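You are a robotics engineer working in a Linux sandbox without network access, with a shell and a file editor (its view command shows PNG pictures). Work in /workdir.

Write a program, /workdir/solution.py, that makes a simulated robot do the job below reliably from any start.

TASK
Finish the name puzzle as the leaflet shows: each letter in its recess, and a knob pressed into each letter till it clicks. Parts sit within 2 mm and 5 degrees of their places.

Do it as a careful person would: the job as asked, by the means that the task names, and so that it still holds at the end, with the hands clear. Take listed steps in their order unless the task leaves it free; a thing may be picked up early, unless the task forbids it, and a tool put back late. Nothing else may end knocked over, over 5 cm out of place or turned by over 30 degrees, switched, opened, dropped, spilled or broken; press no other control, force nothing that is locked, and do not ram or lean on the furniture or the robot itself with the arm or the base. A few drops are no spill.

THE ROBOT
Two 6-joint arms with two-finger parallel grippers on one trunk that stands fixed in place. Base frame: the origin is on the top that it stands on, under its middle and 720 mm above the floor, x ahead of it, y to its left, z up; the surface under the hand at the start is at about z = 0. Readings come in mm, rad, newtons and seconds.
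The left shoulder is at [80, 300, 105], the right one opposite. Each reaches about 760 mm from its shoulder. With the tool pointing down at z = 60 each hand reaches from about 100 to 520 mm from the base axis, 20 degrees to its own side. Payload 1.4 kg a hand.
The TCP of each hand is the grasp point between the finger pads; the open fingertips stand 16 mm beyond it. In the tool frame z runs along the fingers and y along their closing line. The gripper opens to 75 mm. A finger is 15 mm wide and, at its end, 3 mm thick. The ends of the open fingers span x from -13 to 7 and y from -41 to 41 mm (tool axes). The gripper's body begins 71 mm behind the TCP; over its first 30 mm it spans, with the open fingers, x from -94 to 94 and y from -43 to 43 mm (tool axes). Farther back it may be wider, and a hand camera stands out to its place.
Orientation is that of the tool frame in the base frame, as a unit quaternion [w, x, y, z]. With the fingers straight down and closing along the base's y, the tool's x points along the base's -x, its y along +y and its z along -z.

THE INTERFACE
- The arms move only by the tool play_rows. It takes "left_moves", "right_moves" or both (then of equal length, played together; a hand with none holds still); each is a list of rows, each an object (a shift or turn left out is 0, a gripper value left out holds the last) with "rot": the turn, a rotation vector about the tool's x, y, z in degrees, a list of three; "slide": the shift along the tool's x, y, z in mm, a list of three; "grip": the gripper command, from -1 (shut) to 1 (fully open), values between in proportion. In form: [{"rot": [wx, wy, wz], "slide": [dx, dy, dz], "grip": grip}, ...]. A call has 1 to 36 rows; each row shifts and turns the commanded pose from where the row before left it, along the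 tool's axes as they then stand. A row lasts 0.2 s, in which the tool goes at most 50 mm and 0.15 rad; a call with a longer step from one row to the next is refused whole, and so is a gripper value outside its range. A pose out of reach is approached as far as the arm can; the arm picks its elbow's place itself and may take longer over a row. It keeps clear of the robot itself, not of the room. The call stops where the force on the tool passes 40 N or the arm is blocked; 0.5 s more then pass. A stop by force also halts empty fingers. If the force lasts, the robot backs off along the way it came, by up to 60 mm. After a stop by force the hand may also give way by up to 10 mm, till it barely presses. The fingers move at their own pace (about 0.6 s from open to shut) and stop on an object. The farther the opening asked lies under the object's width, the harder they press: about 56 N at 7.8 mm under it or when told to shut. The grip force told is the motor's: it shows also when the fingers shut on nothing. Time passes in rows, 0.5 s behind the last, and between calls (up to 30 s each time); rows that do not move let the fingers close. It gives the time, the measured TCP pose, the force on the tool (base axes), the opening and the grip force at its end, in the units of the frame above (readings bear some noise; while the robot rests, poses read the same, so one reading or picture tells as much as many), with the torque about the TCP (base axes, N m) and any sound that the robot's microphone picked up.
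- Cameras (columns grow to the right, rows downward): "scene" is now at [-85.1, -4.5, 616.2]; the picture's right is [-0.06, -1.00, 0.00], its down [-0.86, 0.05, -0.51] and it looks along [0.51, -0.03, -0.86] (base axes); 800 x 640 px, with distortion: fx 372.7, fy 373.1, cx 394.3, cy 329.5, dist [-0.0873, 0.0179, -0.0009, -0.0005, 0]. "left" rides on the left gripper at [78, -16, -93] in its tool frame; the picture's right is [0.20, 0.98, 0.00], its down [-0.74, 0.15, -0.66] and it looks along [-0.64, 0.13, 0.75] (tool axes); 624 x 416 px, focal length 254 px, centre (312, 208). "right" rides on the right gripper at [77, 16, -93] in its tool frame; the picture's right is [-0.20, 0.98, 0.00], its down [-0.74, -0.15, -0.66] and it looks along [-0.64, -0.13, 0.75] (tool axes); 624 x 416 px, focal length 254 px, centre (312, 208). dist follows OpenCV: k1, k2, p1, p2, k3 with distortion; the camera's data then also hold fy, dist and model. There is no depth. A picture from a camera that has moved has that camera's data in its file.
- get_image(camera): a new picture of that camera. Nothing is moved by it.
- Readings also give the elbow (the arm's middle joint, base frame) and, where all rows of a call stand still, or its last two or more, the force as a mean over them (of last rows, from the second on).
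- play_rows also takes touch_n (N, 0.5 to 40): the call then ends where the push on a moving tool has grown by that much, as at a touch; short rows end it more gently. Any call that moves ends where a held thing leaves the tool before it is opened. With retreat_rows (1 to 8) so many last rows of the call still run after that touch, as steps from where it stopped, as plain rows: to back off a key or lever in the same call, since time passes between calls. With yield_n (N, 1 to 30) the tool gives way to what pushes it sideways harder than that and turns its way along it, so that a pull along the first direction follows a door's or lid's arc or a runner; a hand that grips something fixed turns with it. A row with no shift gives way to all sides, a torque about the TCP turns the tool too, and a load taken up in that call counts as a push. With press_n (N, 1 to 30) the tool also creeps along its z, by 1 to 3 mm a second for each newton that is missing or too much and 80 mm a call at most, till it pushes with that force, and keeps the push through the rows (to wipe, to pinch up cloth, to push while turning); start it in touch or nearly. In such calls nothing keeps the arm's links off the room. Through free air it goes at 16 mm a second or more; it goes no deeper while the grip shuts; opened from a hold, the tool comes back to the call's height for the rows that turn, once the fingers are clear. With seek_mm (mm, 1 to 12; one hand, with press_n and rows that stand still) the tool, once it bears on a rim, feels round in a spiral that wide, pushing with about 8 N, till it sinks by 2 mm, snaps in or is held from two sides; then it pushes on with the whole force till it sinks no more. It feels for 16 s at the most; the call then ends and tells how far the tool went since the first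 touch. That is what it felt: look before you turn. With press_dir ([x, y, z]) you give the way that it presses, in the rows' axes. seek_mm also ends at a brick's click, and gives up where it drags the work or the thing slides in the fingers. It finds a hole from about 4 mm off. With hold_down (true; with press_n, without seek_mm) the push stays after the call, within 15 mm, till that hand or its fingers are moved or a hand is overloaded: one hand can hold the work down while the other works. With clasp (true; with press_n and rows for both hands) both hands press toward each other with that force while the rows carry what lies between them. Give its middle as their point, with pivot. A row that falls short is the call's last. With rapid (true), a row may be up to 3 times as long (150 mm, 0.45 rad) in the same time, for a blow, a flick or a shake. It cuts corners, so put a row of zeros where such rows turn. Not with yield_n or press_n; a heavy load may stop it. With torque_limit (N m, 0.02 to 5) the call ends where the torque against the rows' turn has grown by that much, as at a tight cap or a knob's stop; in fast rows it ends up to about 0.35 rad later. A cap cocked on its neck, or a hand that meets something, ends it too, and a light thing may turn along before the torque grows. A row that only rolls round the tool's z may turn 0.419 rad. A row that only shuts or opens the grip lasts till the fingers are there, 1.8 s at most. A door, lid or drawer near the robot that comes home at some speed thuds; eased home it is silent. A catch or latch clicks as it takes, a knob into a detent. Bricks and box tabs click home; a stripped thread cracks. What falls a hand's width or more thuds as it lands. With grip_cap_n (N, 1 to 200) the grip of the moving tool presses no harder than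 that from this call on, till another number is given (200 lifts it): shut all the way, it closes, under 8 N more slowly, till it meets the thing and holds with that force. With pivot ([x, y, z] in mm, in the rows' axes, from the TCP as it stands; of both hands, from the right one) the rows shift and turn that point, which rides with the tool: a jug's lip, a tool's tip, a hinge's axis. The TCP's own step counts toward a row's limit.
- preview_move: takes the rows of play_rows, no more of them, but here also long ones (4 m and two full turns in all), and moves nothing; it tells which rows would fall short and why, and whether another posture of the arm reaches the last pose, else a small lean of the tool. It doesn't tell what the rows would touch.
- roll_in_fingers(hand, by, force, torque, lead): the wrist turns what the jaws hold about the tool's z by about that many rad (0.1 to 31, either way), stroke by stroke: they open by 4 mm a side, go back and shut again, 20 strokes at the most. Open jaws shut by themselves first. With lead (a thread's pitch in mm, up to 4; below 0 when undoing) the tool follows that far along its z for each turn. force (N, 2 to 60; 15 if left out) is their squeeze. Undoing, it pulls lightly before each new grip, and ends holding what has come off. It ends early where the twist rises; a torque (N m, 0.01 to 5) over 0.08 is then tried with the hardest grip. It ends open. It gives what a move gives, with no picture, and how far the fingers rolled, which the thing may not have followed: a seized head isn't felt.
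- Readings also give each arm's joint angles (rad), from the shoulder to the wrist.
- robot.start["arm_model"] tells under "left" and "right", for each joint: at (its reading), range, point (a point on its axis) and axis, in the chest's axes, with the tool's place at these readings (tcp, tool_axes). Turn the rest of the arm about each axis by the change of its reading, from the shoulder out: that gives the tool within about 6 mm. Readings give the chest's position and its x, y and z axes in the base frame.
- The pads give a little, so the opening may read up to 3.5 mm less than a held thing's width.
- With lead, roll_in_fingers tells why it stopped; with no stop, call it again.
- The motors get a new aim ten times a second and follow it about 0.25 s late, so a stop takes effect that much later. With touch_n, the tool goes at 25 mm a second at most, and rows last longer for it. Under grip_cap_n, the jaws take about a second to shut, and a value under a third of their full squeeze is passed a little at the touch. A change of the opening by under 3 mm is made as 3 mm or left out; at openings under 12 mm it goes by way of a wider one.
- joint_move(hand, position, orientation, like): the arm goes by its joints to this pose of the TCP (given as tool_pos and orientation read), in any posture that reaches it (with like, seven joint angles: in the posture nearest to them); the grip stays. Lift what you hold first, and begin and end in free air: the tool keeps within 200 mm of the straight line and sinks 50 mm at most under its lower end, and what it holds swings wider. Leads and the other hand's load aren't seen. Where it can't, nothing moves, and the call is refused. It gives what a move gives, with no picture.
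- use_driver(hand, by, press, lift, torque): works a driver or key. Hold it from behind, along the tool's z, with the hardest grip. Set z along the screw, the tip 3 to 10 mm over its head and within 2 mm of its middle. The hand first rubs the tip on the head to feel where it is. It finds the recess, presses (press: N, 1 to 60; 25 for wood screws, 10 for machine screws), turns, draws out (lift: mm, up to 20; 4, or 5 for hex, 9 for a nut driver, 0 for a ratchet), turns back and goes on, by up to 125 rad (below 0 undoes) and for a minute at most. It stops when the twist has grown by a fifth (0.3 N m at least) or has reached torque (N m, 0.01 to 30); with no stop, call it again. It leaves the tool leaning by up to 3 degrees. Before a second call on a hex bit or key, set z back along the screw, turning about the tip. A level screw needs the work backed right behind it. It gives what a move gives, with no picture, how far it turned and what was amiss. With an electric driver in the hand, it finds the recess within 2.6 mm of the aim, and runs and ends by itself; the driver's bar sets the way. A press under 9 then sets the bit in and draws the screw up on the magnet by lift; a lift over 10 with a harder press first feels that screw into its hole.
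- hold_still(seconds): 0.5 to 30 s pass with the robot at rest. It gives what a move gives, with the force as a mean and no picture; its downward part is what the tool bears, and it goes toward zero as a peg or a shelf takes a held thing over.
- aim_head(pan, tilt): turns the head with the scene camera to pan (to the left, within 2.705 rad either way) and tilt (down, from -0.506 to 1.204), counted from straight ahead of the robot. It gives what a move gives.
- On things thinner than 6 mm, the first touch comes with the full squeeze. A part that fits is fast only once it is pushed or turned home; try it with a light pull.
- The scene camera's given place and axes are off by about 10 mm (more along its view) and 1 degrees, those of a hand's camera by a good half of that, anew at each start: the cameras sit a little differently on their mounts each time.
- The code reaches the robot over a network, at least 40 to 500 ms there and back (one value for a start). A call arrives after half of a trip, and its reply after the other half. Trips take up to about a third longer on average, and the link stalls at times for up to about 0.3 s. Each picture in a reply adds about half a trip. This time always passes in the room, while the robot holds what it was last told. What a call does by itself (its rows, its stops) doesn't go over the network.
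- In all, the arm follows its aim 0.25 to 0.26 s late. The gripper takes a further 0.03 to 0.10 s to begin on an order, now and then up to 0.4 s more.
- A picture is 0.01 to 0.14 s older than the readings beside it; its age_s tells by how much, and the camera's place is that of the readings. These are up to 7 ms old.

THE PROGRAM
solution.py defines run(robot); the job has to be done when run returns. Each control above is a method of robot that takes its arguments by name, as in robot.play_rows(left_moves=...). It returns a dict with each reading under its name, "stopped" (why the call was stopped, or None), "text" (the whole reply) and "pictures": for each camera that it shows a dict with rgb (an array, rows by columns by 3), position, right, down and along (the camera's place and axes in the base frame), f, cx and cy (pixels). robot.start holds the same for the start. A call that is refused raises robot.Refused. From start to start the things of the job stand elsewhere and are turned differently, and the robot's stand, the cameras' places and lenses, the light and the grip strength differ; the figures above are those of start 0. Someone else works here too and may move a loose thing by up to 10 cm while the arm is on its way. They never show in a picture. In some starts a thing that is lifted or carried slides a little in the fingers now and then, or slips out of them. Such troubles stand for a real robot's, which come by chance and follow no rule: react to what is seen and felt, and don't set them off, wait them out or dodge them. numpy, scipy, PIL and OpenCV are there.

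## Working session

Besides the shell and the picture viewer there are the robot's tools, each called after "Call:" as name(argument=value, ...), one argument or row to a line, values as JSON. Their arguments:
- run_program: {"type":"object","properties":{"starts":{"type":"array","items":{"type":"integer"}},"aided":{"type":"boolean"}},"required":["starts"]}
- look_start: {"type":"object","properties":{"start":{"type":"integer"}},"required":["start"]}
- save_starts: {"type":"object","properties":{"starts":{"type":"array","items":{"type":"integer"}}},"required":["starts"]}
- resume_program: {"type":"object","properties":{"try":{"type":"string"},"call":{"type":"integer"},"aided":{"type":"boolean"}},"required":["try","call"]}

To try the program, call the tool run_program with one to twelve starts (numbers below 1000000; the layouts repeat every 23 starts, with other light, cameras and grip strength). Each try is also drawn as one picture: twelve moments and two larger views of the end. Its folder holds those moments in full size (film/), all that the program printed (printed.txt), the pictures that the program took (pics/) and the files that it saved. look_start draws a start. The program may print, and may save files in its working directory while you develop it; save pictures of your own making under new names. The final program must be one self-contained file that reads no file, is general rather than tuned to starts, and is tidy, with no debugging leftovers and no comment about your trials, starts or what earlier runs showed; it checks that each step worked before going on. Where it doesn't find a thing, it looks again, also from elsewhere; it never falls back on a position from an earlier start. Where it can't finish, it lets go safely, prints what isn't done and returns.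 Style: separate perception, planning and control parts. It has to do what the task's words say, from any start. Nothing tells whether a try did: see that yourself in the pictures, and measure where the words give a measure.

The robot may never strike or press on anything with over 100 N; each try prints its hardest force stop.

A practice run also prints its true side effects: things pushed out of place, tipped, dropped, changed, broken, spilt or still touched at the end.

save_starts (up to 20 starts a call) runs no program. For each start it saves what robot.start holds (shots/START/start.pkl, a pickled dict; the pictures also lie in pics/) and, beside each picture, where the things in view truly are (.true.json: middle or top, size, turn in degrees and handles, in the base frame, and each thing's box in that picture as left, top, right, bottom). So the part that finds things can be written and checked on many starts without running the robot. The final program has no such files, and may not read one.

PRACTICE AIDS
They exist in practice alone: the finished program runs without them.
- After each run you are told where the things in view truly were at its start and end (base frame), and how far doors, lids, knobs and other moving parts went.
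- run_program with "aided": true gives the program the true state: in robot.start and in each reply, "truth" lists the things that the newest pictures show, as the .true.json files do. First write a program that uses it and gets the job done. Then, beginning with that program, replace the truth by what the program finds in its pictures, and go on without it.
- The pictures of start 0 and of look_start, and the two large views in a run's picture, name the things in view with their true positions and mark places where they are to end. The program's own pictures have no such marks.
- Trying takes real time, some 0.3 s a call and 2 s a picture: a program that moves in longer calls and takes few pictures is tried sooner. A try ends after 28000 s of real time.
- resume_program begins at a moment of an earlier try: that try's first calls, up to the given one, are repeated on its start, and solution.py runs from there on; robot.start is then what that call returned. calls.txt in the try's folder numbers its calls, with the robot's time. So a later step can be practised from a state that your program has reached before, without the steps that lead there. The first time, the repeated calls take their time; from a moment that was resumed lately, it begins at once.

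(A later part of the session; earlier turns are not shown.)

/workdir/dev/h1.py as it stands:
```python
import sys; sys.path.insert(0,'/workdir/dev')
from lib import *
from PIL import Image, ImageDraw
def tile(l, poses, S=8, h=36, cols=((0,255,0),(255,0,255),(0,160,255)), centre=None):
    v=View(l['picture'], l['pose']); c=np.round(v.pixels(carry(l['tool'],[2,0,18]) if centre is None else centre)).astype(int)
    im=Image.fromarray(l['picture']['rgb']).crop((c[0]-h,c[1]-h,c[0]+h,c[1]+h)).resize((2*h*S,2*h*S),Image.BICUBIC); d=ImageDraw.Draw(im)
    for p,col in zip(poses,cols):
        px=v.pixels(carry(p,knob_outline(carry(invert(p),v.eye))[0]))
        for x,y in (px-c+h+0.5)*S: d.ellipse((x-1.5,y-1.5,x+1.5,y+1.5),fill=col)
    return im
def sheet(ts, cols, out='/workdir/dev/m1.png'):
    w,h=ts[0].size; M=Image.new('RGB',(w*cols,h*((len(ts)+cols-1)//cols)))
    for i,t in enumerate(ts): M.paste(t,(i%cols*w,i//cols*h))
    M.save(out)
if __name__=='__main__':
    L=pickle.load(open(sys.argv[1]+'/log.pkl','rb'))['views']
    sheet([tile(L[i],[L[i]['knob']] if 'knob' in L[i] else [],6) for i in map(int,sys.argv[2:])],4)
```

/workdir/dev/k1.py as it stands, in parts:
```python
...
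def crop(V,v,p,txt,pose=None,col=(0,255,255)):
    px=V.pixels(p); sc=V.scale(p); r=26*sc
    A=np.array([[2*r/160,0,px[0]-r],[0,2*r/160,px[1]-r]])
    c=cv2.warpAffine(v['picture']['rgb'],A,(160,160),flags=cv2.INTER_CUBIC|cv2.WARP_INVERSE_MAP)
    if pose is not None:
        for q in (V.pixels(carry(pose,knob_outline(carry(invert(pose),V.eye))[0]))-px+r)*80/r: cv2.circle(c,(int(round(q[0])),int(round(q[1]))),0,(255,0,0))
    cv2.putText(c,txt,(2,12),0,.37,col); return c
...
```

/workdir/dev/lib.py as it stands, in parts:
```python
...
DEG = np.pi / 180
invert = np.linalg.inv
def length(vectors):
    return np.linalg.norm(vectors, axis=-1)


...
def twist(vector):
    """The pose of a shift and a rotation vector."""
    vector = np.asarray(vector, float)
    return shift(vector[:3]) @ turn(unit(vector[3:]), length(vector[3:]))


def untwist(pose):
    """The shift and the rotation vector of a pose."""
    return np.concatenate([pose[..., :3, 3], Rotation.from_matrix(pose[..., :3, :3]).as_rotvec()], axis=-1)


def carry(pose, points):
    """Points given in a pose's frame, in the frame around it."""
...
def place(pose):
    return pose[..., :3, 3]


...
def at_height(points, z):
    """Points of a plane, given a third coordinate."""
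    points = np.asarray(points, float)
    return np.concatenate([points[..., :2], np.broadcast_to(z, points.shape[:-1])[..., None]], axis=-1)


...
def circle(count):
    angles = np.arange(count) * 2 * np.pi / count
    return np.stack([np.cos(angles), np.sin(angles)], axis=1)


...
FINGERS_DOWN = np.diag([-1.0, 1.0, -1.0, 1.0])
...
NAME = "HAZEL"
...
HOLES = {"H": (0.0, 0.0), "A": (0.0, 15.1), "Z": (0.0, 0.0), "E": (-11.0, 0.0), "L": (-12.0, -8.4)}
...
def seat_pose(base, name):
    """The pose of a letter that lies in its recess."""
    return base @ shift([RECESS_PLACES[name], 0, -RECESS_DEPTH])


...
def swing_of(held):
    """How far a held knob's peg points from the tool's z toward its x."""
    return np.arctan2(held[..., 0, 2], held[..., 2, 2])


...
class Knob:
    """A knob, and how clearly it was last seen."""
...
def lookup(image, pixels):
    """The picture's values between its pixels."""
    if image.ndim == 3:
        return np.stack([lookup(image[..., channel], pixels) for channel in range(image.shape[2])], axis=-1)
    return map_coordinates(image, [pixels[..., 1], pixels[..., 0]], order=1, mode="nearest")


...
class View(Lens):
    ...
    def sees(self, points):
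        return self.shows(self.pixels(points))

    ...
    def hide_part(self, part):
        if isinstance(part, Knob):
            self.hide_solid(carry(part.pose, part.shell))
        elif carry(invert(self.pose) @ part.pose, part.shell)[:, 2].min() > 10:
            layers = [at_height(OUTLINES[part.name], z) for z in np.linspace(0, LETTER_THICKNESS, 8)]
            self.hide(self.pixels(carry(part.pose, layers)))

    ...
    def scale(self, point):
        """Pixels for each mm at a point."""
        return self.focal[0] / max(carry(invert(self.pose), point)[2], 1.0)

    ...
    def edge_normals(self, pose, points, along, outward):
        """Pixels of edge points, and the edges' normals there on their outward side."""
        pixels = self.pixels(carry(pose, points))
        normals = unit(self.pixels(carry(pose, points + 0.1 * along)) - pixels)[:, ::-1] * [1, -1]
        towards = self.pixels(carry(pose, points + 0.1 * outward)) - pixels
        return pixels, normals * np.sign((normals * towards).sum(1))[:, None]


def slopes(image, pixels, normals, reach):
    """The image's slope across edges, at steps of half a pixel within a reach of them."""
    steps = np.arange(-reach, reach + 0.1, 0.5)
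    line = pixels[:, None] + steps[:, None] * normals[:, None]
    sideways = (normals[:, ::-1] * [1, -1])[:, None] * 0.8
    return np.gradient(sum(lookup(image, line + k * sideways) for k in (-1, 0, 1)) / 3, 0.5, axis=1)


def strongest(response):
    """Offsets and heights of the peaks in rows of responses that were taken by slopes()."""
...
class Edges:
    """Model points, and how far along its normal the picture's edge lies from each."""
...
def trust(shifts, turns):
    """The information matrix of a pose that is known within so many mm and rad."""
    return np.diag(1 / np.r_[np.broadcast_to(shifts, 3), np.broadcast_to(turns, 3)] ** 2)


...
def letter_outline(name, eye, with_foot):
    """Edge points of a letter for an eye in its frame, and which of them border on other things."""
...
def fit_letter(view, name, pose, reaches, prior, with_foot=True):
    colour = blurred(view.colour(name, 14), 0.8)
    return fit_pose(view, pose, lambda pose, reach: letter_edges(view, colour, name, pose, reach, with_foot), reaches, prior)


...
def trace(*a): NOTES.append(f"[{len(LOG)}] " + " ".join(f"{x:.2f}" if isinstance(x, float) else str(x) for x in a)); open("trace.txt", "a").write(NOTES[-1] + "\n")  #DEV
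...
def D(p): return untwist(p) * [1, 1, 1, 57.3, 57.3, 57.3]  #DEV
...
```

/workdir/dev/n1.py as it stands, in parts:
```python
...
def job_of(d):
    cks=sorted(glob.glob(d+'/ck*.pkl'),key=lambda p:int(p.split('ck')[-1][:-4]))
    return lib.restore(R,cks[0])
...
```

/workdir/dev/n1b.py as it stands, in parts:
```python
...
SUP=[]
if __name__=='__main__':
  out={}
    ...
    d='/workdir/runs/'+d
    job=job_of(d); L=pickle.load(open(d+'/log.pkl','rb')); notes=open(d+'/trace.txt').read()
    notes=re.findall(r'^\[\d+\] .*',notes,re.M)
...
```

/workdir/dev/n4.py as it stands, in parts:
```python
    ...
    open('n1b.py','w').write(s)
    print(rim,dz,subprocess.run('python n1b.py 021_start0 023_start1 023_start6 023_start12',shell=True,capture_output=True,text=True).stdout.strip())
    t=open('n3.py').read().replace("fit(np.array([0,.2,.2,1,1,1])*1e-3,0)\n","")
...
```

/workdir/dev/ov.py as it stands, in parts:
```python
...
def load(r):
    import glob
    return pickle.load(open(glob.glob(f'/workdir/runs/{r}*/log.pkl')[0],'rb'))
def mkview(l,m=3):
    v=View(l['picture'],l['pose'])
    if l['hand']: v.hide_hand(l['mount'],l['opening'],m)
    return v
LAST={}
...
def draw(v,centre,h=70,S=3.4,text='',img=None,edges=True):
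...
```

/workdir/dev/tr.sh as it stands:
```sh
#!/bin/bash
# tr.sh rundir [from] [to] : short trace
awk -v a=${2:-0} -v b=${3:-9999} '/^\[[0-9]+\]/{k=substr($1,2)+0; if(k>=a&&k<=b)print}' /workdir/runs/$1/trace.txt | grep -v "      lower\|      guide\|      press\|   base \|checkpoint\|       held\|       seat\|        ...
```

View /workdir/dev/m1.png

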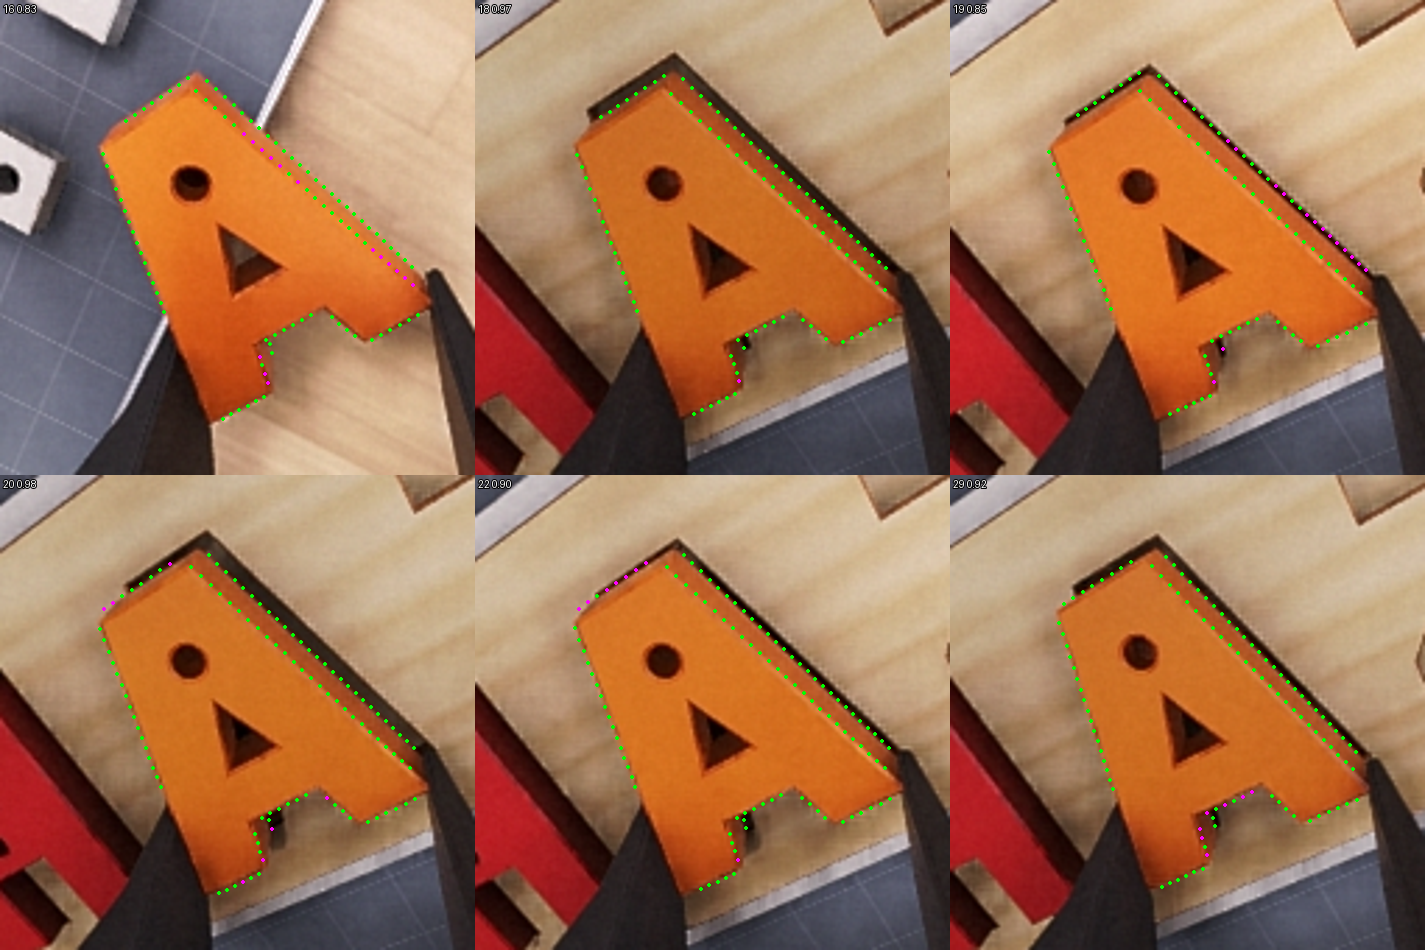

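```bash
cd /workdir/dev; cat > n6.py <<'EOF'
from ov import *
import re
TINT={"H":(1,-1,0),"A":(1,-0.7,-0.3),"Z":(0.3,0.7,-1),"E":(-0.8,1,-0.2),"L":(-1,0,1)}
MODE=dict(m=0,hole=False)
def letter_edges(view, colour, name, pose, reach, with_foot):
    points, along, outward, on_outline = letter_outline(name, carry(invert(pose), view.eye), with_foot)
    keep = view.sees(carry(pose, points)) & (on_outline | (reach < 4))
    pixels, normals = view.edge_normals(pose, points[keep], along[keep], outward[keep])
    sl=slopes(view.smooth, pixels, normals, reach)
    contrast = length(sl)
    f0=2*np.sqrt(np.maximum(-slopes(colour, pixels, normals, reach), 0))
    lin=np.maximum(-sl@np.array(TINT[name]),0)
    m=MODE['m']
    r=[contrast*f0, lin, np.sqrt(lin*contrast)*f0, lin*f0, np.sqrt(lin*contrast)][m]
    offsets, peaks = strongest(np.where(on_outline[keep, None], r, contrast))
    found = (peaks > (4 if m==0 else 2.5)) & (lookup(colour, pixels + (offsets[:, None] - 2.5) * normals) > 0.15)
    return Edges(points[keep], normals, offsets, found, on_outline[keep])
lib.letter_edges=letter_edges
cases=[]
for r in ('021','023_start1/','023_start6','023_start12'):
    r=r.strip('/'); import glob
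    d=[p for p in glob.glob('/workdir/runs/'+r+'*') if r=='021' or p.endswith(r)][0]
    L=pickle.load(open(d+'/log.pkl','rb')); T=open(d+'/trace.txt').read()
    for k,l in enumerate(L['views']):
        if not l['hand']: continue
        lines=[x for x in T.split('\n') if x.startswith(f'[{k+1}] ')]
        txt=' '.join(lines)
        if 'letter' in l:
            n,p=l['letter']
            kind='knobbed' if 'held knob' in txt else 'held' if ' held ' in txt else 'hover'
            cases.append((r,k,kind,n,p,l))
        for n in re.findall(r'recess (\w) 0?[01].[6-9]',txt):
            if r!='021': cases.append((r,k,'seated',n,seat_pose(L['base'],n),l))
if __name__=='__main__':
  views={(c[0],c[1]):mkview(c[5]) for c in cases}
  for m in range(5):
    MODE['m']=m; res={}
    for r,k,kind,n,p,l in cases:
        v=views[r,k]
        f=fit_letter(v,n,p,(6,4,3,2,2),trust(5,0.1),kind in('hover','held'))
        if f.count<35: continue
        e=LAST['e']
        if kind=='held': res.setdefault((kind,n),[]).append((r,k,untwist(invert(l['tool'])@f.pose@FINGERS_DOWN),f.support))
        elif abs(p[2,:2]).max()<0.06: res.setdefault((kind,n),[]).append((*(f.pose[2,:2]/DEG),f.pose[2,3]-(6 if kind=='hover' else 13.5),f.support))
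    print('mode',m)
    for kind in ('hover','seated','knobbed'):
        s=''
        for n in NAME:
            a=np.array(res.get((kind,n),[[0]*4])); s+=f' {n}({len(a)}) tilt {np.sqrt((a[:,:2]**2).sum(1).mean()):.1f} z {a[:,2].mean():.1f}±{a[:,2].std():.1f} s{a[:,3].mean():.2f}'
        print('  ',kind,s)
    s=''
    for n in NAME:
        a=res['held',n]; dd=np.array([untwist(invert(twist(x[2]))@twist(y[2])) for x,y in zip(a,a[1:]) if x[0]==y[0] and y[1]==x[1]+1])
        s+=f' {n}({len(dd)}) d {np.sqrt((dd[:,:3]**2).sum(1).mean()):.2f} t {np.sqrt((dd[:,3:]**2).sum(1).mean())/DEG:.1f} s{np.mean([x[3] for x in a]):.2f}'
    print('   held',s)
EOF
time python n6.py
```

```text
mode 0
   hover  H(3) tilt 0.9 z 2.2±0.7 s0.86 A(5) tilt 4.4 z 1.5±2.5 s0.93 Z(4) tilt 1.1 z 1.9±0.3 s0.91 E(5) tilt 1.3 z 2.2±1.6 s0.91 L(7) tilt 1.3 z 1.6±0.7 s0.98
   seated  H(5) tilt 2.9 z 1.7±1.5 s0.87 A(5) tilt 3.8 z 1.2±0.5 s0.95 Z(2) tilt 0.4 z 1.2±0.6 s0.92 E(7) tilt 1.8 z 1.8±1.4 s0.89 L(9) tilt 2.4 z 0.6±1.6 s0.87
   knobbed  H(10) tilt 1.0 z 0.5±0.6 s0.86 A(9) tilt 1.2 z 0.8±0.4 s0.93 Z(6) tilt 0.7 z 0.6±0.2 s0.96 E(9) tilt 1.2 z 1.3±0.6 s0.85 L(8) tilt 1.3 z 0.9±0.2 s0.96
   held  H(9) d 1.19 t 1.8 s0.82 A(17) d 1.13 t 2.6 s0.89 Z(8) d 0.67 t 1.5 s0.92 E(8) d 0.50 t 1.0 s0.86 L(13) d 6.90 t 4.8 s0.89
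mode 1
   hover  H(3) tilt 3.9 z 1.8±0.8 s0.83 A(5) tilt 3.7 z 2.1±2.3 s0.95 Z(4) tilt 1.3 z 2.1±0.4 s0.91 E(5) tilt 0.9 z 2.2±1.6 s0.91 L(7) tilt 1.5 z 1.1±0.7 s0.98
   seated  H(5) tilt 0.5 z 0.2±0.6 s0.96 A(5) tilt 1.8 z 0.4±0.4 s0.97 Z(2) tilt 0.5 z 1.3±0.6 s0.94 E(7) tilt 1.2 z 0.9±1.1 s0.91 L(9) tilt 1.6 z 1.1±1.2 s0.89
   knobbed  H(10) tilt 0.7 z -0.4±0.8 s0.91 A(9) tilt 1.0 z 0.6±0.4 s0.93 Z(6) tilt 0.6 z 0.6±0.2 s0.96 E(9) tilt 1.1 z 0.8±0.4 s0.87 L(8) tilt 1.3 z 1.4±0.2 s0.97
   held  H(9) d 0.57 t 1.0 s0.87 A(17) d 0.82 t 1.6 s0.90 Z(8) d 0.51 t 1.0 s0.92 E(8) d 0.35 t 0.7 s0.84 L(13) d 7.42 t 6.2 s0.89
mode 2
   hover  H(3) tilt 1.5 z 2.1±0.6 s0.88 A(5) tilt 4.1 z 1.7±2.5 s0.94 Z(4) tilt 1.3 z 2.1±0.2 s0.89 E(5) tilt 1.3 z 2.3±1.4 s0.91 L(7) tilt 1.1 z 1.7±0.6 s0.98
   seated  H(5) tilt 2.6 z 1.5±1.4 s0.87 A(5) tilt 3.2 z 0.9±0.4 s0.97 Z(2) tilt 0.4 z 1.2±0.5 s0.93 E(7) tilt 1.8 z 1.4±1.1 s0.91 L(9) tilt 2.2 z 0.5±1.4 s0.89
   knobbed  H(10) tilt 1.0 z 0.4±0.7 s0.86 A(9) tilt 1.0 z 0.7±0.4 s0.93 Z(6) tilt 0.6 z 0.7±0.2 s0.96 E(9) tilt 1.1 z 1.1±0.5 s0.85 L(8) tilt 1.4 z 1.0±0.2 s0.97
   held  H(9) d 0.74 t 1.1 s0.86 A(17) d 0.89 t 1.8 s0.90 Z(8) d 0.69 t 1.6 s0.92 E(8) d 0.32 t 0.5 s0.86 L(13) d 6.58 t 4.8 s0.90
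mode 3
   hover  H(3) tilt 2.1 z 2.1±0.5 s0.87 A(5) tilt 3.2 z 2.1±2.2 s0.94 Z(4) tilt 2.0 z 2.3±0.2 s0.85 E(5) tilt 2.1 z 2.2±1.3 s0.87 L(7) tilt 1.3 z 1.8±0.7 s0.98
   seated  H(5) tilt 1.4 z 1.2±1.1 s0.90 A(5) tilt 1.9 z 0.6±0.3 s0.98 Z(2) tilt 0.6 z 1.3±0.5 s0.93 E(7) tilt 1.9 z 0.9±0.8 s0.91 L(9) tilt 2.0 z 0.3±1.2 s0.89
   knobbed  H(10) tilt 1.0 z 0.3±0.7 s0.86 A(9) tilt 1.0 z 0.5±0.5 s0.94 Z(6) tilt 0.6 z 0.7±0.2 s0.96 E(9) tilt 1.0 z 0.6±0.3 s0.86 L(8) tilt 1.6 z 1.0±0.2 s0.97
   held  H(9) d 0.79 t 1.1 s0.86 A(17) d 0.74 t 1.8 s0.89 Z(8) d 0.58 t 1.4 s0.91 E(8) d 0.43 t 0.8 s0.82 L(13) d 6.30 t 4.8 s0.90
mode 4
   hover  H(3) tilt 3.6 z 1.7±0.7 s0.80 A(5) tilt 4.5 z 1.6±2.5 s0.95 Z(4) tilt 1.2 z 1.7±0.2 s0.93 E(5) tilt 1.3 z 2.0±1.6 s0.91 L(7) tilt 3.2 z 0.8±1.3 s0.95
   seated  H(5) tilt 0.7 z 1.0±0.4 s0.90 A(5) tilt 3.4 z 0.7±0.3 s0.96 Z(2) tilt 0.4 z 1.3±0.7 s0.93 E(7) tilt 1.4 z 1.9±1.5 s0.89 L(9) tilt 2.0 z 1.3±1.7 s0.87
   knobbed  H(10) tilt 0.6 z 0.1±0.7 s0.91 A(9) tilt 1.1 z 0.9±0.3 s0.93 Z(6) tilt 0.7 z 0.5±0.3 s0.96 E(9) tilt 1.2 z 1.4±0.5 s0.84 L(8) tilt 1.5 z 1.4±0.3 s0.94
   held  H(9) d 0.45 t 1.0 s0.89 A(17) d 1.28 t 2.2 s0.90 Z(8) d 0.66 t 1.1 s0.93 E(8) d 0.64 t 0.5 s0.82 L(13) d 6.87 t 6.4 s0.88
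real	0m27.417s
user	0m24.379s
sys	0m3.869s
```

```bash
cd /workdir/dev; cat > n7.py <<'EOF'
from n6 import *
MODE['m']=1
ims=[]
for r,k,kind,n,p,l in cases:
    if (kind=='hover' and n=='H') or (r=='023_start12' and 42<=k<=46):
        v=mkview(l); f=fit_letter(v,n,p,(6,4,3,2,2),trust(5,0.1),True)
        ims.append(draw(v,carry(p,7*Z),90,1.9,f'{r} {k} {kind} {f.support:.2f} {f.pose[2,:2]/DEG}'))
sheet(ims,4)
EOF
python n7.py; /workdir/dev/tr.sh 023_start12 43 47 >/dev/null; grep "^\[4[3-7]\]" ../runs/023_start12/trace.txt | grep -v lower
```

```text
[43]       held 0.93 80 [-1.72 -0.05  0.41  0.37  5.58  0.02]
[43]       held 0.95 82 [-1.12  0.33 -0.41  1.93  5.37  1.04]
[44]       held 0.99 87 [ 0.06 -0.03  2.75 -0.27 -6.99  0.02]
[44]       held 0.99 88 [-0.47 -0.19  3.7  -0.63 -7.58 -0.17]
[44]       seat 0.89 118 [-0.8   0.09  1.12  0.02  0.05  0.13]
[44]    aim [ 0.13 -3.96 32.59] depth 0.00
[44]    left -1.46
[45]       held 0.80 51 [ -1.08   0.27   5.05  -0.04 -13.85  -0.04]
[45]       held 0.86 61 [ -8.32   0.17  13.1   -1.64 -11.03  -0.79]
[45]       seat 0.81 101 [-0.46 -0.09  0.98  0.03  0.05  0.09]
[45]    aim [-0.49 -3.54  3.2 ] depth 13.60
[45]    left -2.31
[46]       held 0.96 86 [ 4.51 -0.59 -8.97  0.85  6.71  0.35]
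[46]       held 0.99 90 [  5.78  -0.13 -11.99   1.3    8.14   0.7 ]
[46]       seat 0.84 85 [-0.94  0.66  0.26  0.02 -0.01  0.06]
[46]    aim [0.13 1.57 3.05] depth 4.96
[46]    left 2.84
[47]       held 0.94 84 [ 1.82  0.05 -3.73  0.03  2.17  0.05]
[47]       held 0.97 84 [ 2.56 -0.   -5.07 -0.24  2.67 -0.09]
[47]       seat 0.77 98 [-0.32  0.15  0.77  0.01  0.02  0.03]
[47]    aim [ 1.32 -0.84  1.84] depth -1.34
[47]    in -3.92 3
```

View /workdir/dev/m1.png

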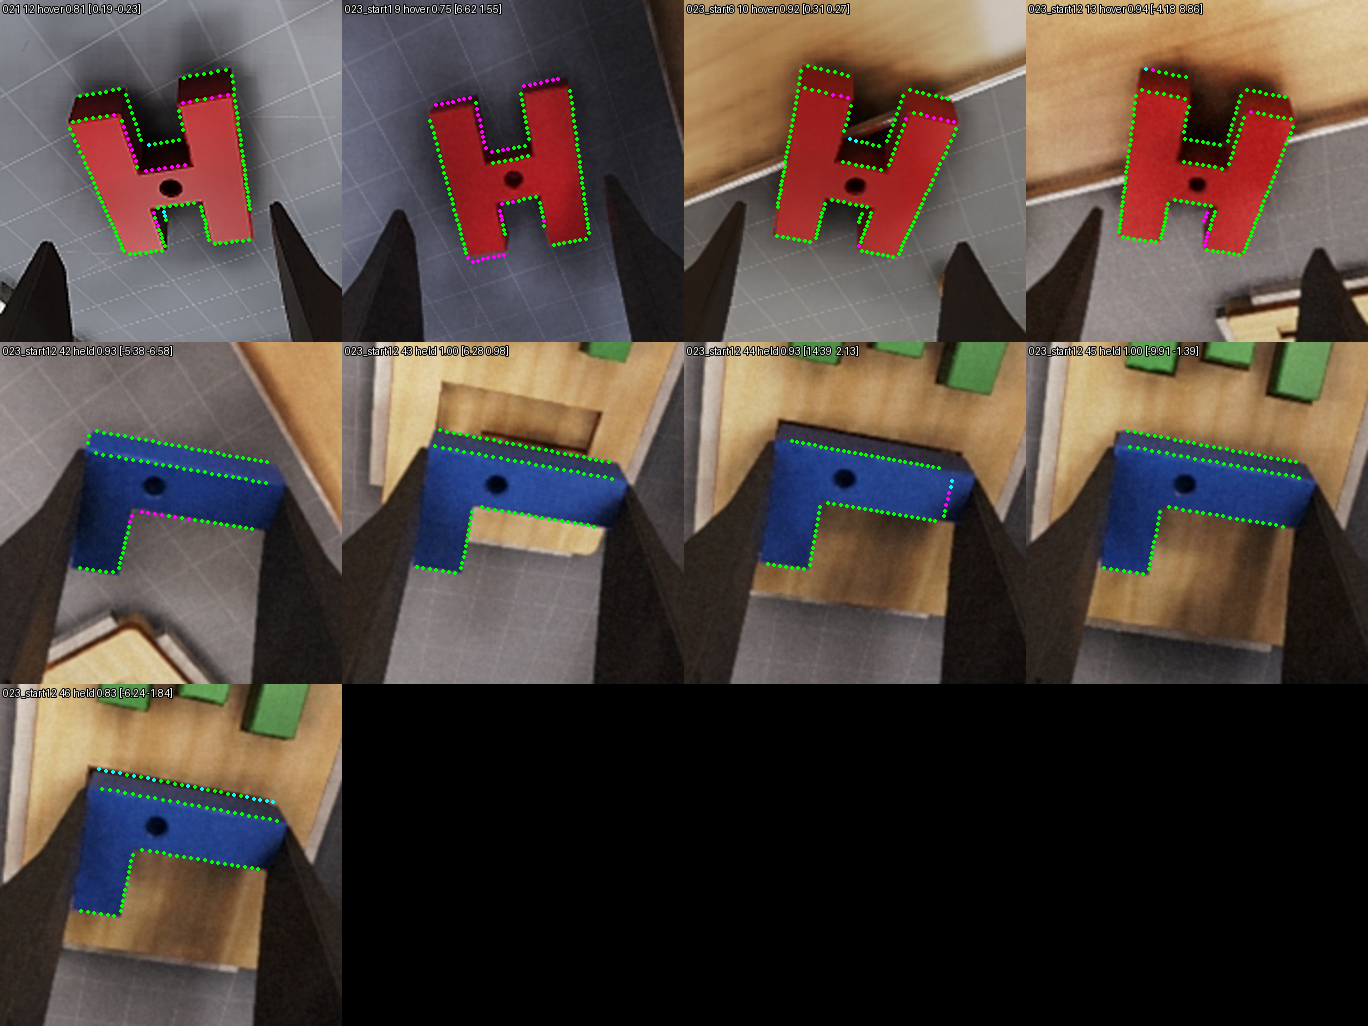

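```bash
cd /workdir/dev; cat > n8.py <<'EOF'
import n6
from n6 import *
MODE.update(foot=1,hole=3.1,tri=True,inner=0)
def letter_edges(view, colour, name, pose, reach, with_foot):
    points, along, outward, on_outline = letter_outline(name, carry(invert(pose), view.eye), with_foot and MODE['foot'] and reach<4)
    if MODE['hole']:
        c=circle(12)
        points=np.r_[points,at_height(HOLES[name]+MODE['hole']*c,15-0.3)]; along=np.r_[along,at_height(c[:,::-1]*[-1,1],0)]; outward=np.r_[outward,at_height(-c,0)]; on_outline=np.r_[on_outline,np.ones(12,bool)]
    keep = view.sees(carry(pose, points)) & (on_outline | (reach < 4))
    pixels, normals = view.edge_normals(pose, points[keep], along[keep], outward[keep])
    sl=slopes(view.smooth, pixels, normals, reach)
    contrast = length(sl)
    lin=np.maximum(-sl@np.array(TINT[name]),0)
    offsets, peaks = strongest(np.where(on_outline[keep, None], lin, [contrast,lin,lin+0.5*contrast][MODE['inner']]))
    found = (peaks > 2.5) & (lookup(colour, pixels + (offsets[:, None] - 2.5) * normals) > 0.15)
    return Edges(points[keep], normals, offsets, found, on_outline[keep])
lib.letter_edges=letter_edges
views={(c[0],c[1]):mkview(c[5]) for c in cases}
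for c in cases:
    v=views[c[0],c[1]]
    for p in c[5].get('knobs',[]): v.hide_part(Knob(p))
def test():
    res={}; prev=None; hole=[]
    for r,k,kind,n,p,l in cases:
        v=views[r,k]
        if kind=='held' and prev and prev[:2]==(r,k-1): p=l['tool']@prev[2]
        f=fit_letter(v,n,p,(6,4,3,2,2),trust(5,0.1),kind in('hover','held'))
        prev=(r,k,invert(l['tool'])@f.pose) if kind=='held' else None
        if f.count<35: continue
        e=LAST['e']
        hs=(abs(e.points[:,2]-14.7)<.01)&e.found
        if hs.sum()>8 and kind!='seated': hole.append(e.offsets[hs].mean()/v.scale(place(p)))
        if kind=='held': res.setdefault((kind,n),[]).append((r,k,untwist(invert(l['tool'])@f.pose@FINGERS_DOWN),f.support))
        elif abs(p[2,:2]).max()<0.06: res.setdefault((kind,n),[]).append((*(f.pose[2,:2]/DEG),f.pose[2,3]-(6 if kind=='hover' else 13.5),f.support))
    print(MODE,'hole offset',np.mean(hole) if hole else 0)
    for kind in ('hover','seated','knobbed'):
        s=''
        for n in NAME:
            a=np.array(res.get((kind,n),[[0]*4])); s+=f' {n}({len(a)}) tilt {np.sqrt((a[:,:2]**2).sum(1).mean()):.1f} z {a[:,2].mean():.1f}±{a[:,2].std():.1f} s{a[:,3].mean():.2f}'
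        print('  ',kind,s)
    s=''
    for n in NAME:
        a=res['held',n]; dd=np.array([untwist(invert(twist(x[2]))@twist(y[2])) for x,y in zip(a,a[1:]) if x[0]==y[0] and y[1]==x[1]+1])
        s+=f' {n}({len(dd)}) d {np.sqrt((dd[:,:3]**2).sum(1).mean()):.2f} t {np.sqrt((dd[:,3:]**2).sum(1).mean())/DEG:.1f} s{np.mean([x[3] for x in a]):.2f}'
    print('   held',s)
if __name__=='__main__':
  for kw in (dict(foot=1,hole=3.1,inner=0),dict(foot=0),dict(foot=0,inner=1),dict(foot=0,inner=2),dict(foot=1,inner=2),dict(foot=1,inner=1)):
    MODE.update(kw); test()
EOF
time python n8.py
```

```text
{'m': 0, 'hole': 3.1, 'foot': 1, 'tri': True, 'inner': 0} hole offset 0.3086345367638043
   hover  H(3) tilt 0.8 z 1.2±0.6 s0.86 A(5) tilt 3.8 z 1.2±2.4 s0.91 Z(4) tilt 1.1 z 1.6±0.3 s0.88 E(5) tilt 0.9 z 1.7±1.5 s0.90 L(7) tilt 2.1 z 0.6±1.0 s0.95
   seated  H(5) tilt 0.5 z -0.0±0.6 s0.90 A(5) tilt 1.6 z -0.2±1.0 s0.89 Z(2) tilt 0.5 z 1.2±0.9 s0.86 E(7) tilt 1.2 z 0.9±1.1 s0.85 L(9) tilt 3.7 z 2.3±2.1 s0.80
   knobbed  H(10) tilt 0.7 z -0.8±0.9 s0.91 A(9) tilt 0.7 z -0.5±0.3 s0.92 Z(6) tilt 0.5 z 0.2±0.2 s0.95 E(9) tilt 1.0 z 0.5±0.4 s0.92 L(8) tilt 2.1 z 0.9±0.7 s0.92
   held  H(9) d 0.57 t 0.9 s0.86 A(17) d 0.74 t 1.3 s0.87 Z(8) d 0.53 t 0.9 s0.89 E(8) d 0.33 t 0.8 s0.83 L(13) d 1.97 t 2.3 s0.86
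{'m': 0, 'hole': 3.1, 'foot': 0, 'tri': True, 'inner': 0} hole offset 0.3025462013041155
   hover  H(3) tilt 0.3 z 1.3±0.7 s0.91 A(5) tilt 1.0 z 1.3±2.0 s0.96 Z(4) tilt 0.7 z 1.1±0.4 s0.96 E(5) tilt 0.6 z 1.5±0.8 s0.96 L(7) tilt 0.9 z 0.6±0.9 s0.95
   seated  H(5) tilt 0.5 z -0.0±0.6 s0.90 A(5) tilt 1.6 z -0.2±1.0 s0.89 Z(2) tilt 0.5 z 1.2±0.9 s0.86 E(7) tilt 1.2 z 0.9±1.1 s0.85 L(9) tilt 3.7 z 2.3±2.1 s0.80
   knobbed  H(10) tilt 0.7 z -0.8±0.9 s0.91 A(9) tilt 0.7 z -0.5±0.3 s0.92 Z(6) tilt 0.5 z 0.2±0.2 s0.95 E(9) tilt 1.0 z 0.5±0.4 s0.92 L(8) tilt 2.1 z 0.9±0.7 s0.92
   held  H(9) d 0.70 t 0.9 s0.82 A(17) d 2.07 t 1.7 s0.88 Z(8) d 0.70 t 1.3 s0.90 E(8) d 0.60 t 1.0 s0.89 L(13) d 2.32 t 1.0 s0.93
{'m': 0, 'hole': 3.1, 'foot': 0, 'tri': True, 'inner': 1} hole offset 0.3031502084983724
   hover  H(3) tilt 0.5 z 1.4±0.8 s0.99 A(5) tilt 1.2 z 0.5±1.2 s0.91 Z(4) tilt 0.6 z 1.0±0.3 s0.95 E(5) tilt 0.6 z 1.5±0.8 s0.99 L(7) tilt 1.0 z 0.6±0.9 s0.94
   seated  H(5) tilt 0.4 z 0.0±0.7 s0.90 A(5) tilt 1.3 z 0.0±1.0 s0.84 Z(2) tilt 1.3 z 1.7±1.8 s0.88 E(7) tilt 1.1 z 1.2±1.1 s0.88 L(9) tilt 2.8 z 1.8±2.2 s0.82
   knobbed  H(10) tilt 0.8 z -1.1±0.6 s0.95 A(9) tilt 0.7 z -0.7±0.3 s0.89 Z(6) tilt 0.6 z -0.1±0.4 s0.96 E(9) tilt 0.7 z 0.4±0.4 s0.96 L(8) tilt 2.0 z 0.5±1.2 s0.95
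   held  H(9) d 0.61 t 0.8 s0.84 A(17) d 2.23 t 2.8 s0.74 Z(8) d 0.52 t 1.2 s0.89 E(8) d 0.53 t 1.1 s0.92 L(13) d 1.47 t 0.9 s0.93
{'m': 0, 'hole': 3.1, 'foot': 0, 'tri': True, 'inner': 2} hole offset 0.30170143348222134
   hover  H(3) tilt 0.5 z 1.3±0.8 s0.96 A(5) tilt 0.9 z 1.2±2.0 s0.96 Z(4) tilt 0.6 z 1.1±0.4 s0.96 E(5) tilt 0.6 z 1.5±0.8 s0.98 L(7) tilt 0.9 z 0.6±0.9 s0.95
   seated  H(5) tilt 0.5 z 0.0±0.6 s0.90 A(5) tilt 1.4 z -0.2±1.0 s0.88 Z(2) tilt 0.5 z 1.2±1.1 s0.87 E(7) tilt 1.1 z 1.1±1.1 s0.88 L(9) tilt 2.9 z 1.9±2.1 s0.82
   knobbed  H(10) tilt 0.7 z -0.9±0.7 s0.94 A(9) tilt 0.6 z -0.6±0.3 s0.93 Z(6) tilt 0.6 z 0.2±0.3 s0.96 E(9) tilt 0.9 z 0.5±0.4 s0.94 L(8) tilt 2.0 z 0.7±0.8 s0.94
   held  H(9) d 0.69 t 0.7 s0.85 A(17) d 2.20 t 2.5 s0.87 Z(8) d 0.63 t 1.2 s0.91 E(8) d 0.90 t 0.9 s0.90 L(13) d 1.65 t 1.1 s0.92
{'m': 0, 'hole': 3.1, 'foot': 1, 'tri': True, 'inner': 2} hole offset 0.3074626064218075
   hover  H(3) tilt 0.8 z 1.3±0.6 s0.90 A(5) tilt 3.8 z 1.2±2.4 s0.90 Z(4) tilt 1.1 z 1.6±0.4 s0.88 E(5) tilt 0.9 z 1.7±1.5 s0.90 L(7) tilt 2.1 z 0.6±1.0 s0.95
   seated  H(5) tilt 0.5 z 0.0±0.6 s0.90 A(5) tilt 1.4 z -0.2±1.0 s0.88 Z(2) tilt 0.5 z 1.2±1.1 s0.87 E(7) tilt 1.1 z 1.1±1.1 s0.88 L(9) tilt 2.9 z 1.9±2.1 s0.82
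   knobbed  H(10) tilt 0.7 z -0.9±0.7 s0.94 A(9) tilt 0.6 z -0.6±0.3 s0.93 Z(6) tilt 0.6 z 0.2±0.3 s0.96 E(9) tilt 0.9 z 0.5±0.4 s0.94 L(8) tilt 2.0 z 0.7±0.8 s0.94
   held  H(9) d 0.53 t 0.8 s0.87 A(17) d 0.90 t 2.5 s0.87 Z(8) d 0.52 t 0.9 s0.89 E(8) d 0.60 t 1.5 s0.84 L(13) d 2.01 t 1.8 s0.87
{'m': 0, 'hole': 3.1, 'foot': 1, 'tri': True, 'inner': 1} hole offset 0.30607301408050186
   hover  H(3) tilt 0.8 z 1.2±0.6 s0.93 A(5) tilt 3.8 z 0.9±1.9 s0.87 Z(4) tilt 1.2 z 1.5±0.4 s0.89 E(5) tilt 0.9 z 1.8±1.6 s0.92 L(7) tilt 2.2 z 0.7±1.1 s0.95
   seated  H(5) tilt 0.4 z 0.0±0.7 s0.90 A(5) tilt 1.3 z 0.0±1.0 s0.84 Z(2) tilt 1.3 z 1.7±1.8 s0.88 E(7) tilt 1.1 z 1.2±1.1 s0.88 L(9) tilt 2.8 z 1.8±2.2 s0.82
   knobbed  H(10) tilt 0.8 z -1.1±0.6 s0.95 A(9) tilt 0.7 z -0.7±0.3 s0.89 Z(6) tilt 0.6 z -0.1±0.4 s0.96 E(9) tilt 0.7 z 0.4±0.4 s0.96 L(8) tilt 2.0 z 0.5±1.2 s0.95
   held  H(9) d 0.56 t 0.8 s0.87 A(17) d 0.87 t 2.7 s0.77 Z(8) d 0.43 t 1.0 s0.88 E(8) d 0.45 t 0.9 s0.85 L(13) d 1.84 t 1.3 s0.88
real	0m32.168s
user	0m28.718s
sys	0m4.230s
```

```bash
cd /workdir/dev; cat > n9.py <<'EOF'
from n8 import *
MODE.update(foot=0,hole=2.8,inner=2); test()
ims=[]
for r,k,kind,n,p,l in cases:
    if (kind=='seated' and n=='L') or (kind=='held' and n=='A' and r=='023_start1' and k in (16,17,18)):
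        v=views[r,k]; f=fit_letter(v,n,p,(6,4,3,2,2),trust(5,0.1),True)
        ims.append(draw(v,carry(p,7*Z),70,2.5,f'{r} {k} {f.support:.2f} {f.count} {D(invert(p)@f.pose).round(1)}'))
sheet(ims,4)
EOF
python n9.py
```

```text
{'m': 0, 'hole': 2.8, 'foot': 0, 'tri': True, 'inner': 2} hole offset -0.005447332829458823
   hover  H(3) tilt 0.5 z 1.5±0.8 s0.97 A(5) tilt 1.2 z 1.7±1.8 s0.97 Z(4) tilt 0.8 z 1.3±0.2 s0.97 E(5) tilt 0.5 z 1.8±0.9 s0.99 L(7) tilt 1.0 z 0.8±0.8 s0.97
   seated  H(5) tilt 0.4 z 0.0±0.6 s0.92 A(5) tilt 1.0 z 0.0±0.7 s0.92 Z(2) tilt 0.5 z 1.1±1.0 s0.90 E(7) tilt 1.1 z 1.2±1.0 s0.89 L(8) tilt 1.6 z 1.4±1.3 s0.84
   knobbed  H(10) tilt 0.7 z -0.8±0.7 s0.96 A(9) tilt 0.5 z -0.6±0.4 s0.97 Z(6) tilt 0.5 z 0.3±0.2 s0.98 E(9) tilt 0.8 z 0.5±0.3 s0.97 L(8) tilt 2.1 z 0.6±1.0 s0.98
   held  H(9) d 0.71 t 0.7 s0.85 A(17) d 2.58 t 2.6 s0.90 Z(8) d 0.58 t 1.2 s0.91 E(8) d 0.72 t 1.0 s0.91 L(13) d 1.93 t 1.1 s0.92
```

View /workdir/dev/m1.png

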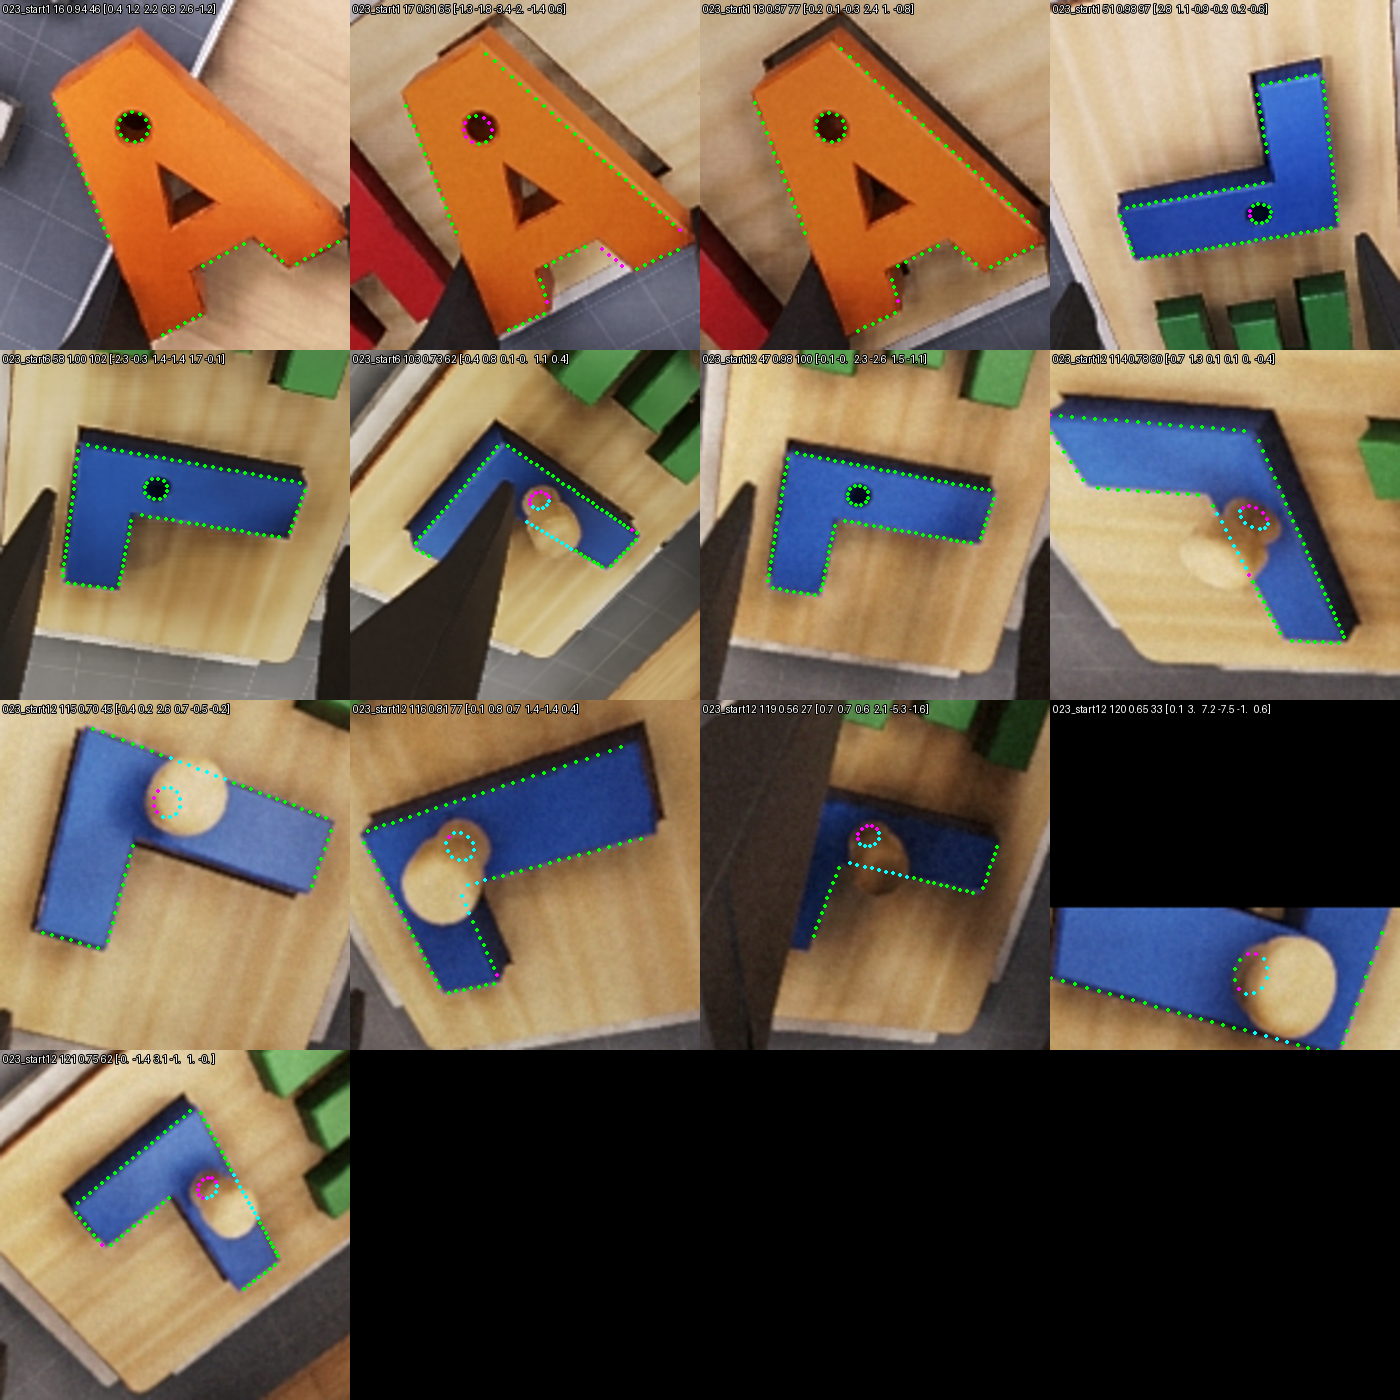

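```bash
cd /workdir/dev; cat > n10.py <<'EOF'
from n1 import *
d='/workdir/runs/023_start6'
job=job_of(d); L=load('023_start6')['views']; wp=job.workplace
print([c.round() for c in wp.clutter])
ims=[]
for k in (1,8,25,27):
    v=mkview(L[k]); im=Image.fromarray(np.uint8(v.rgb)); dr=ImageDraw.Draw(im)
    for c in wp.clutter:
        px=v.pixels(at_height(c,20)); dr.line([tuple(p) for p in np.r_[px,px[:1]]],fill=(0,0,255),width=2)
    ims.append(im.resize((700,int(700*im.size[1]/im.size[0]))).crop((0,0,700,500)))
sheet(ims,2)
EOF
python n10.py
```

```text
[array([[-27., 861.],
       [ 33., 643.],
       [ 39., 625.],
       [ 43., 621.],
       [107., 563.],
       [127., 563.],
       [265., 857.],
       [267., 863.],
       [275., 903.],
       [275., 913.],
       [-13., 913.],
       [-15., 911.],
       [-27., 895.]])]
```

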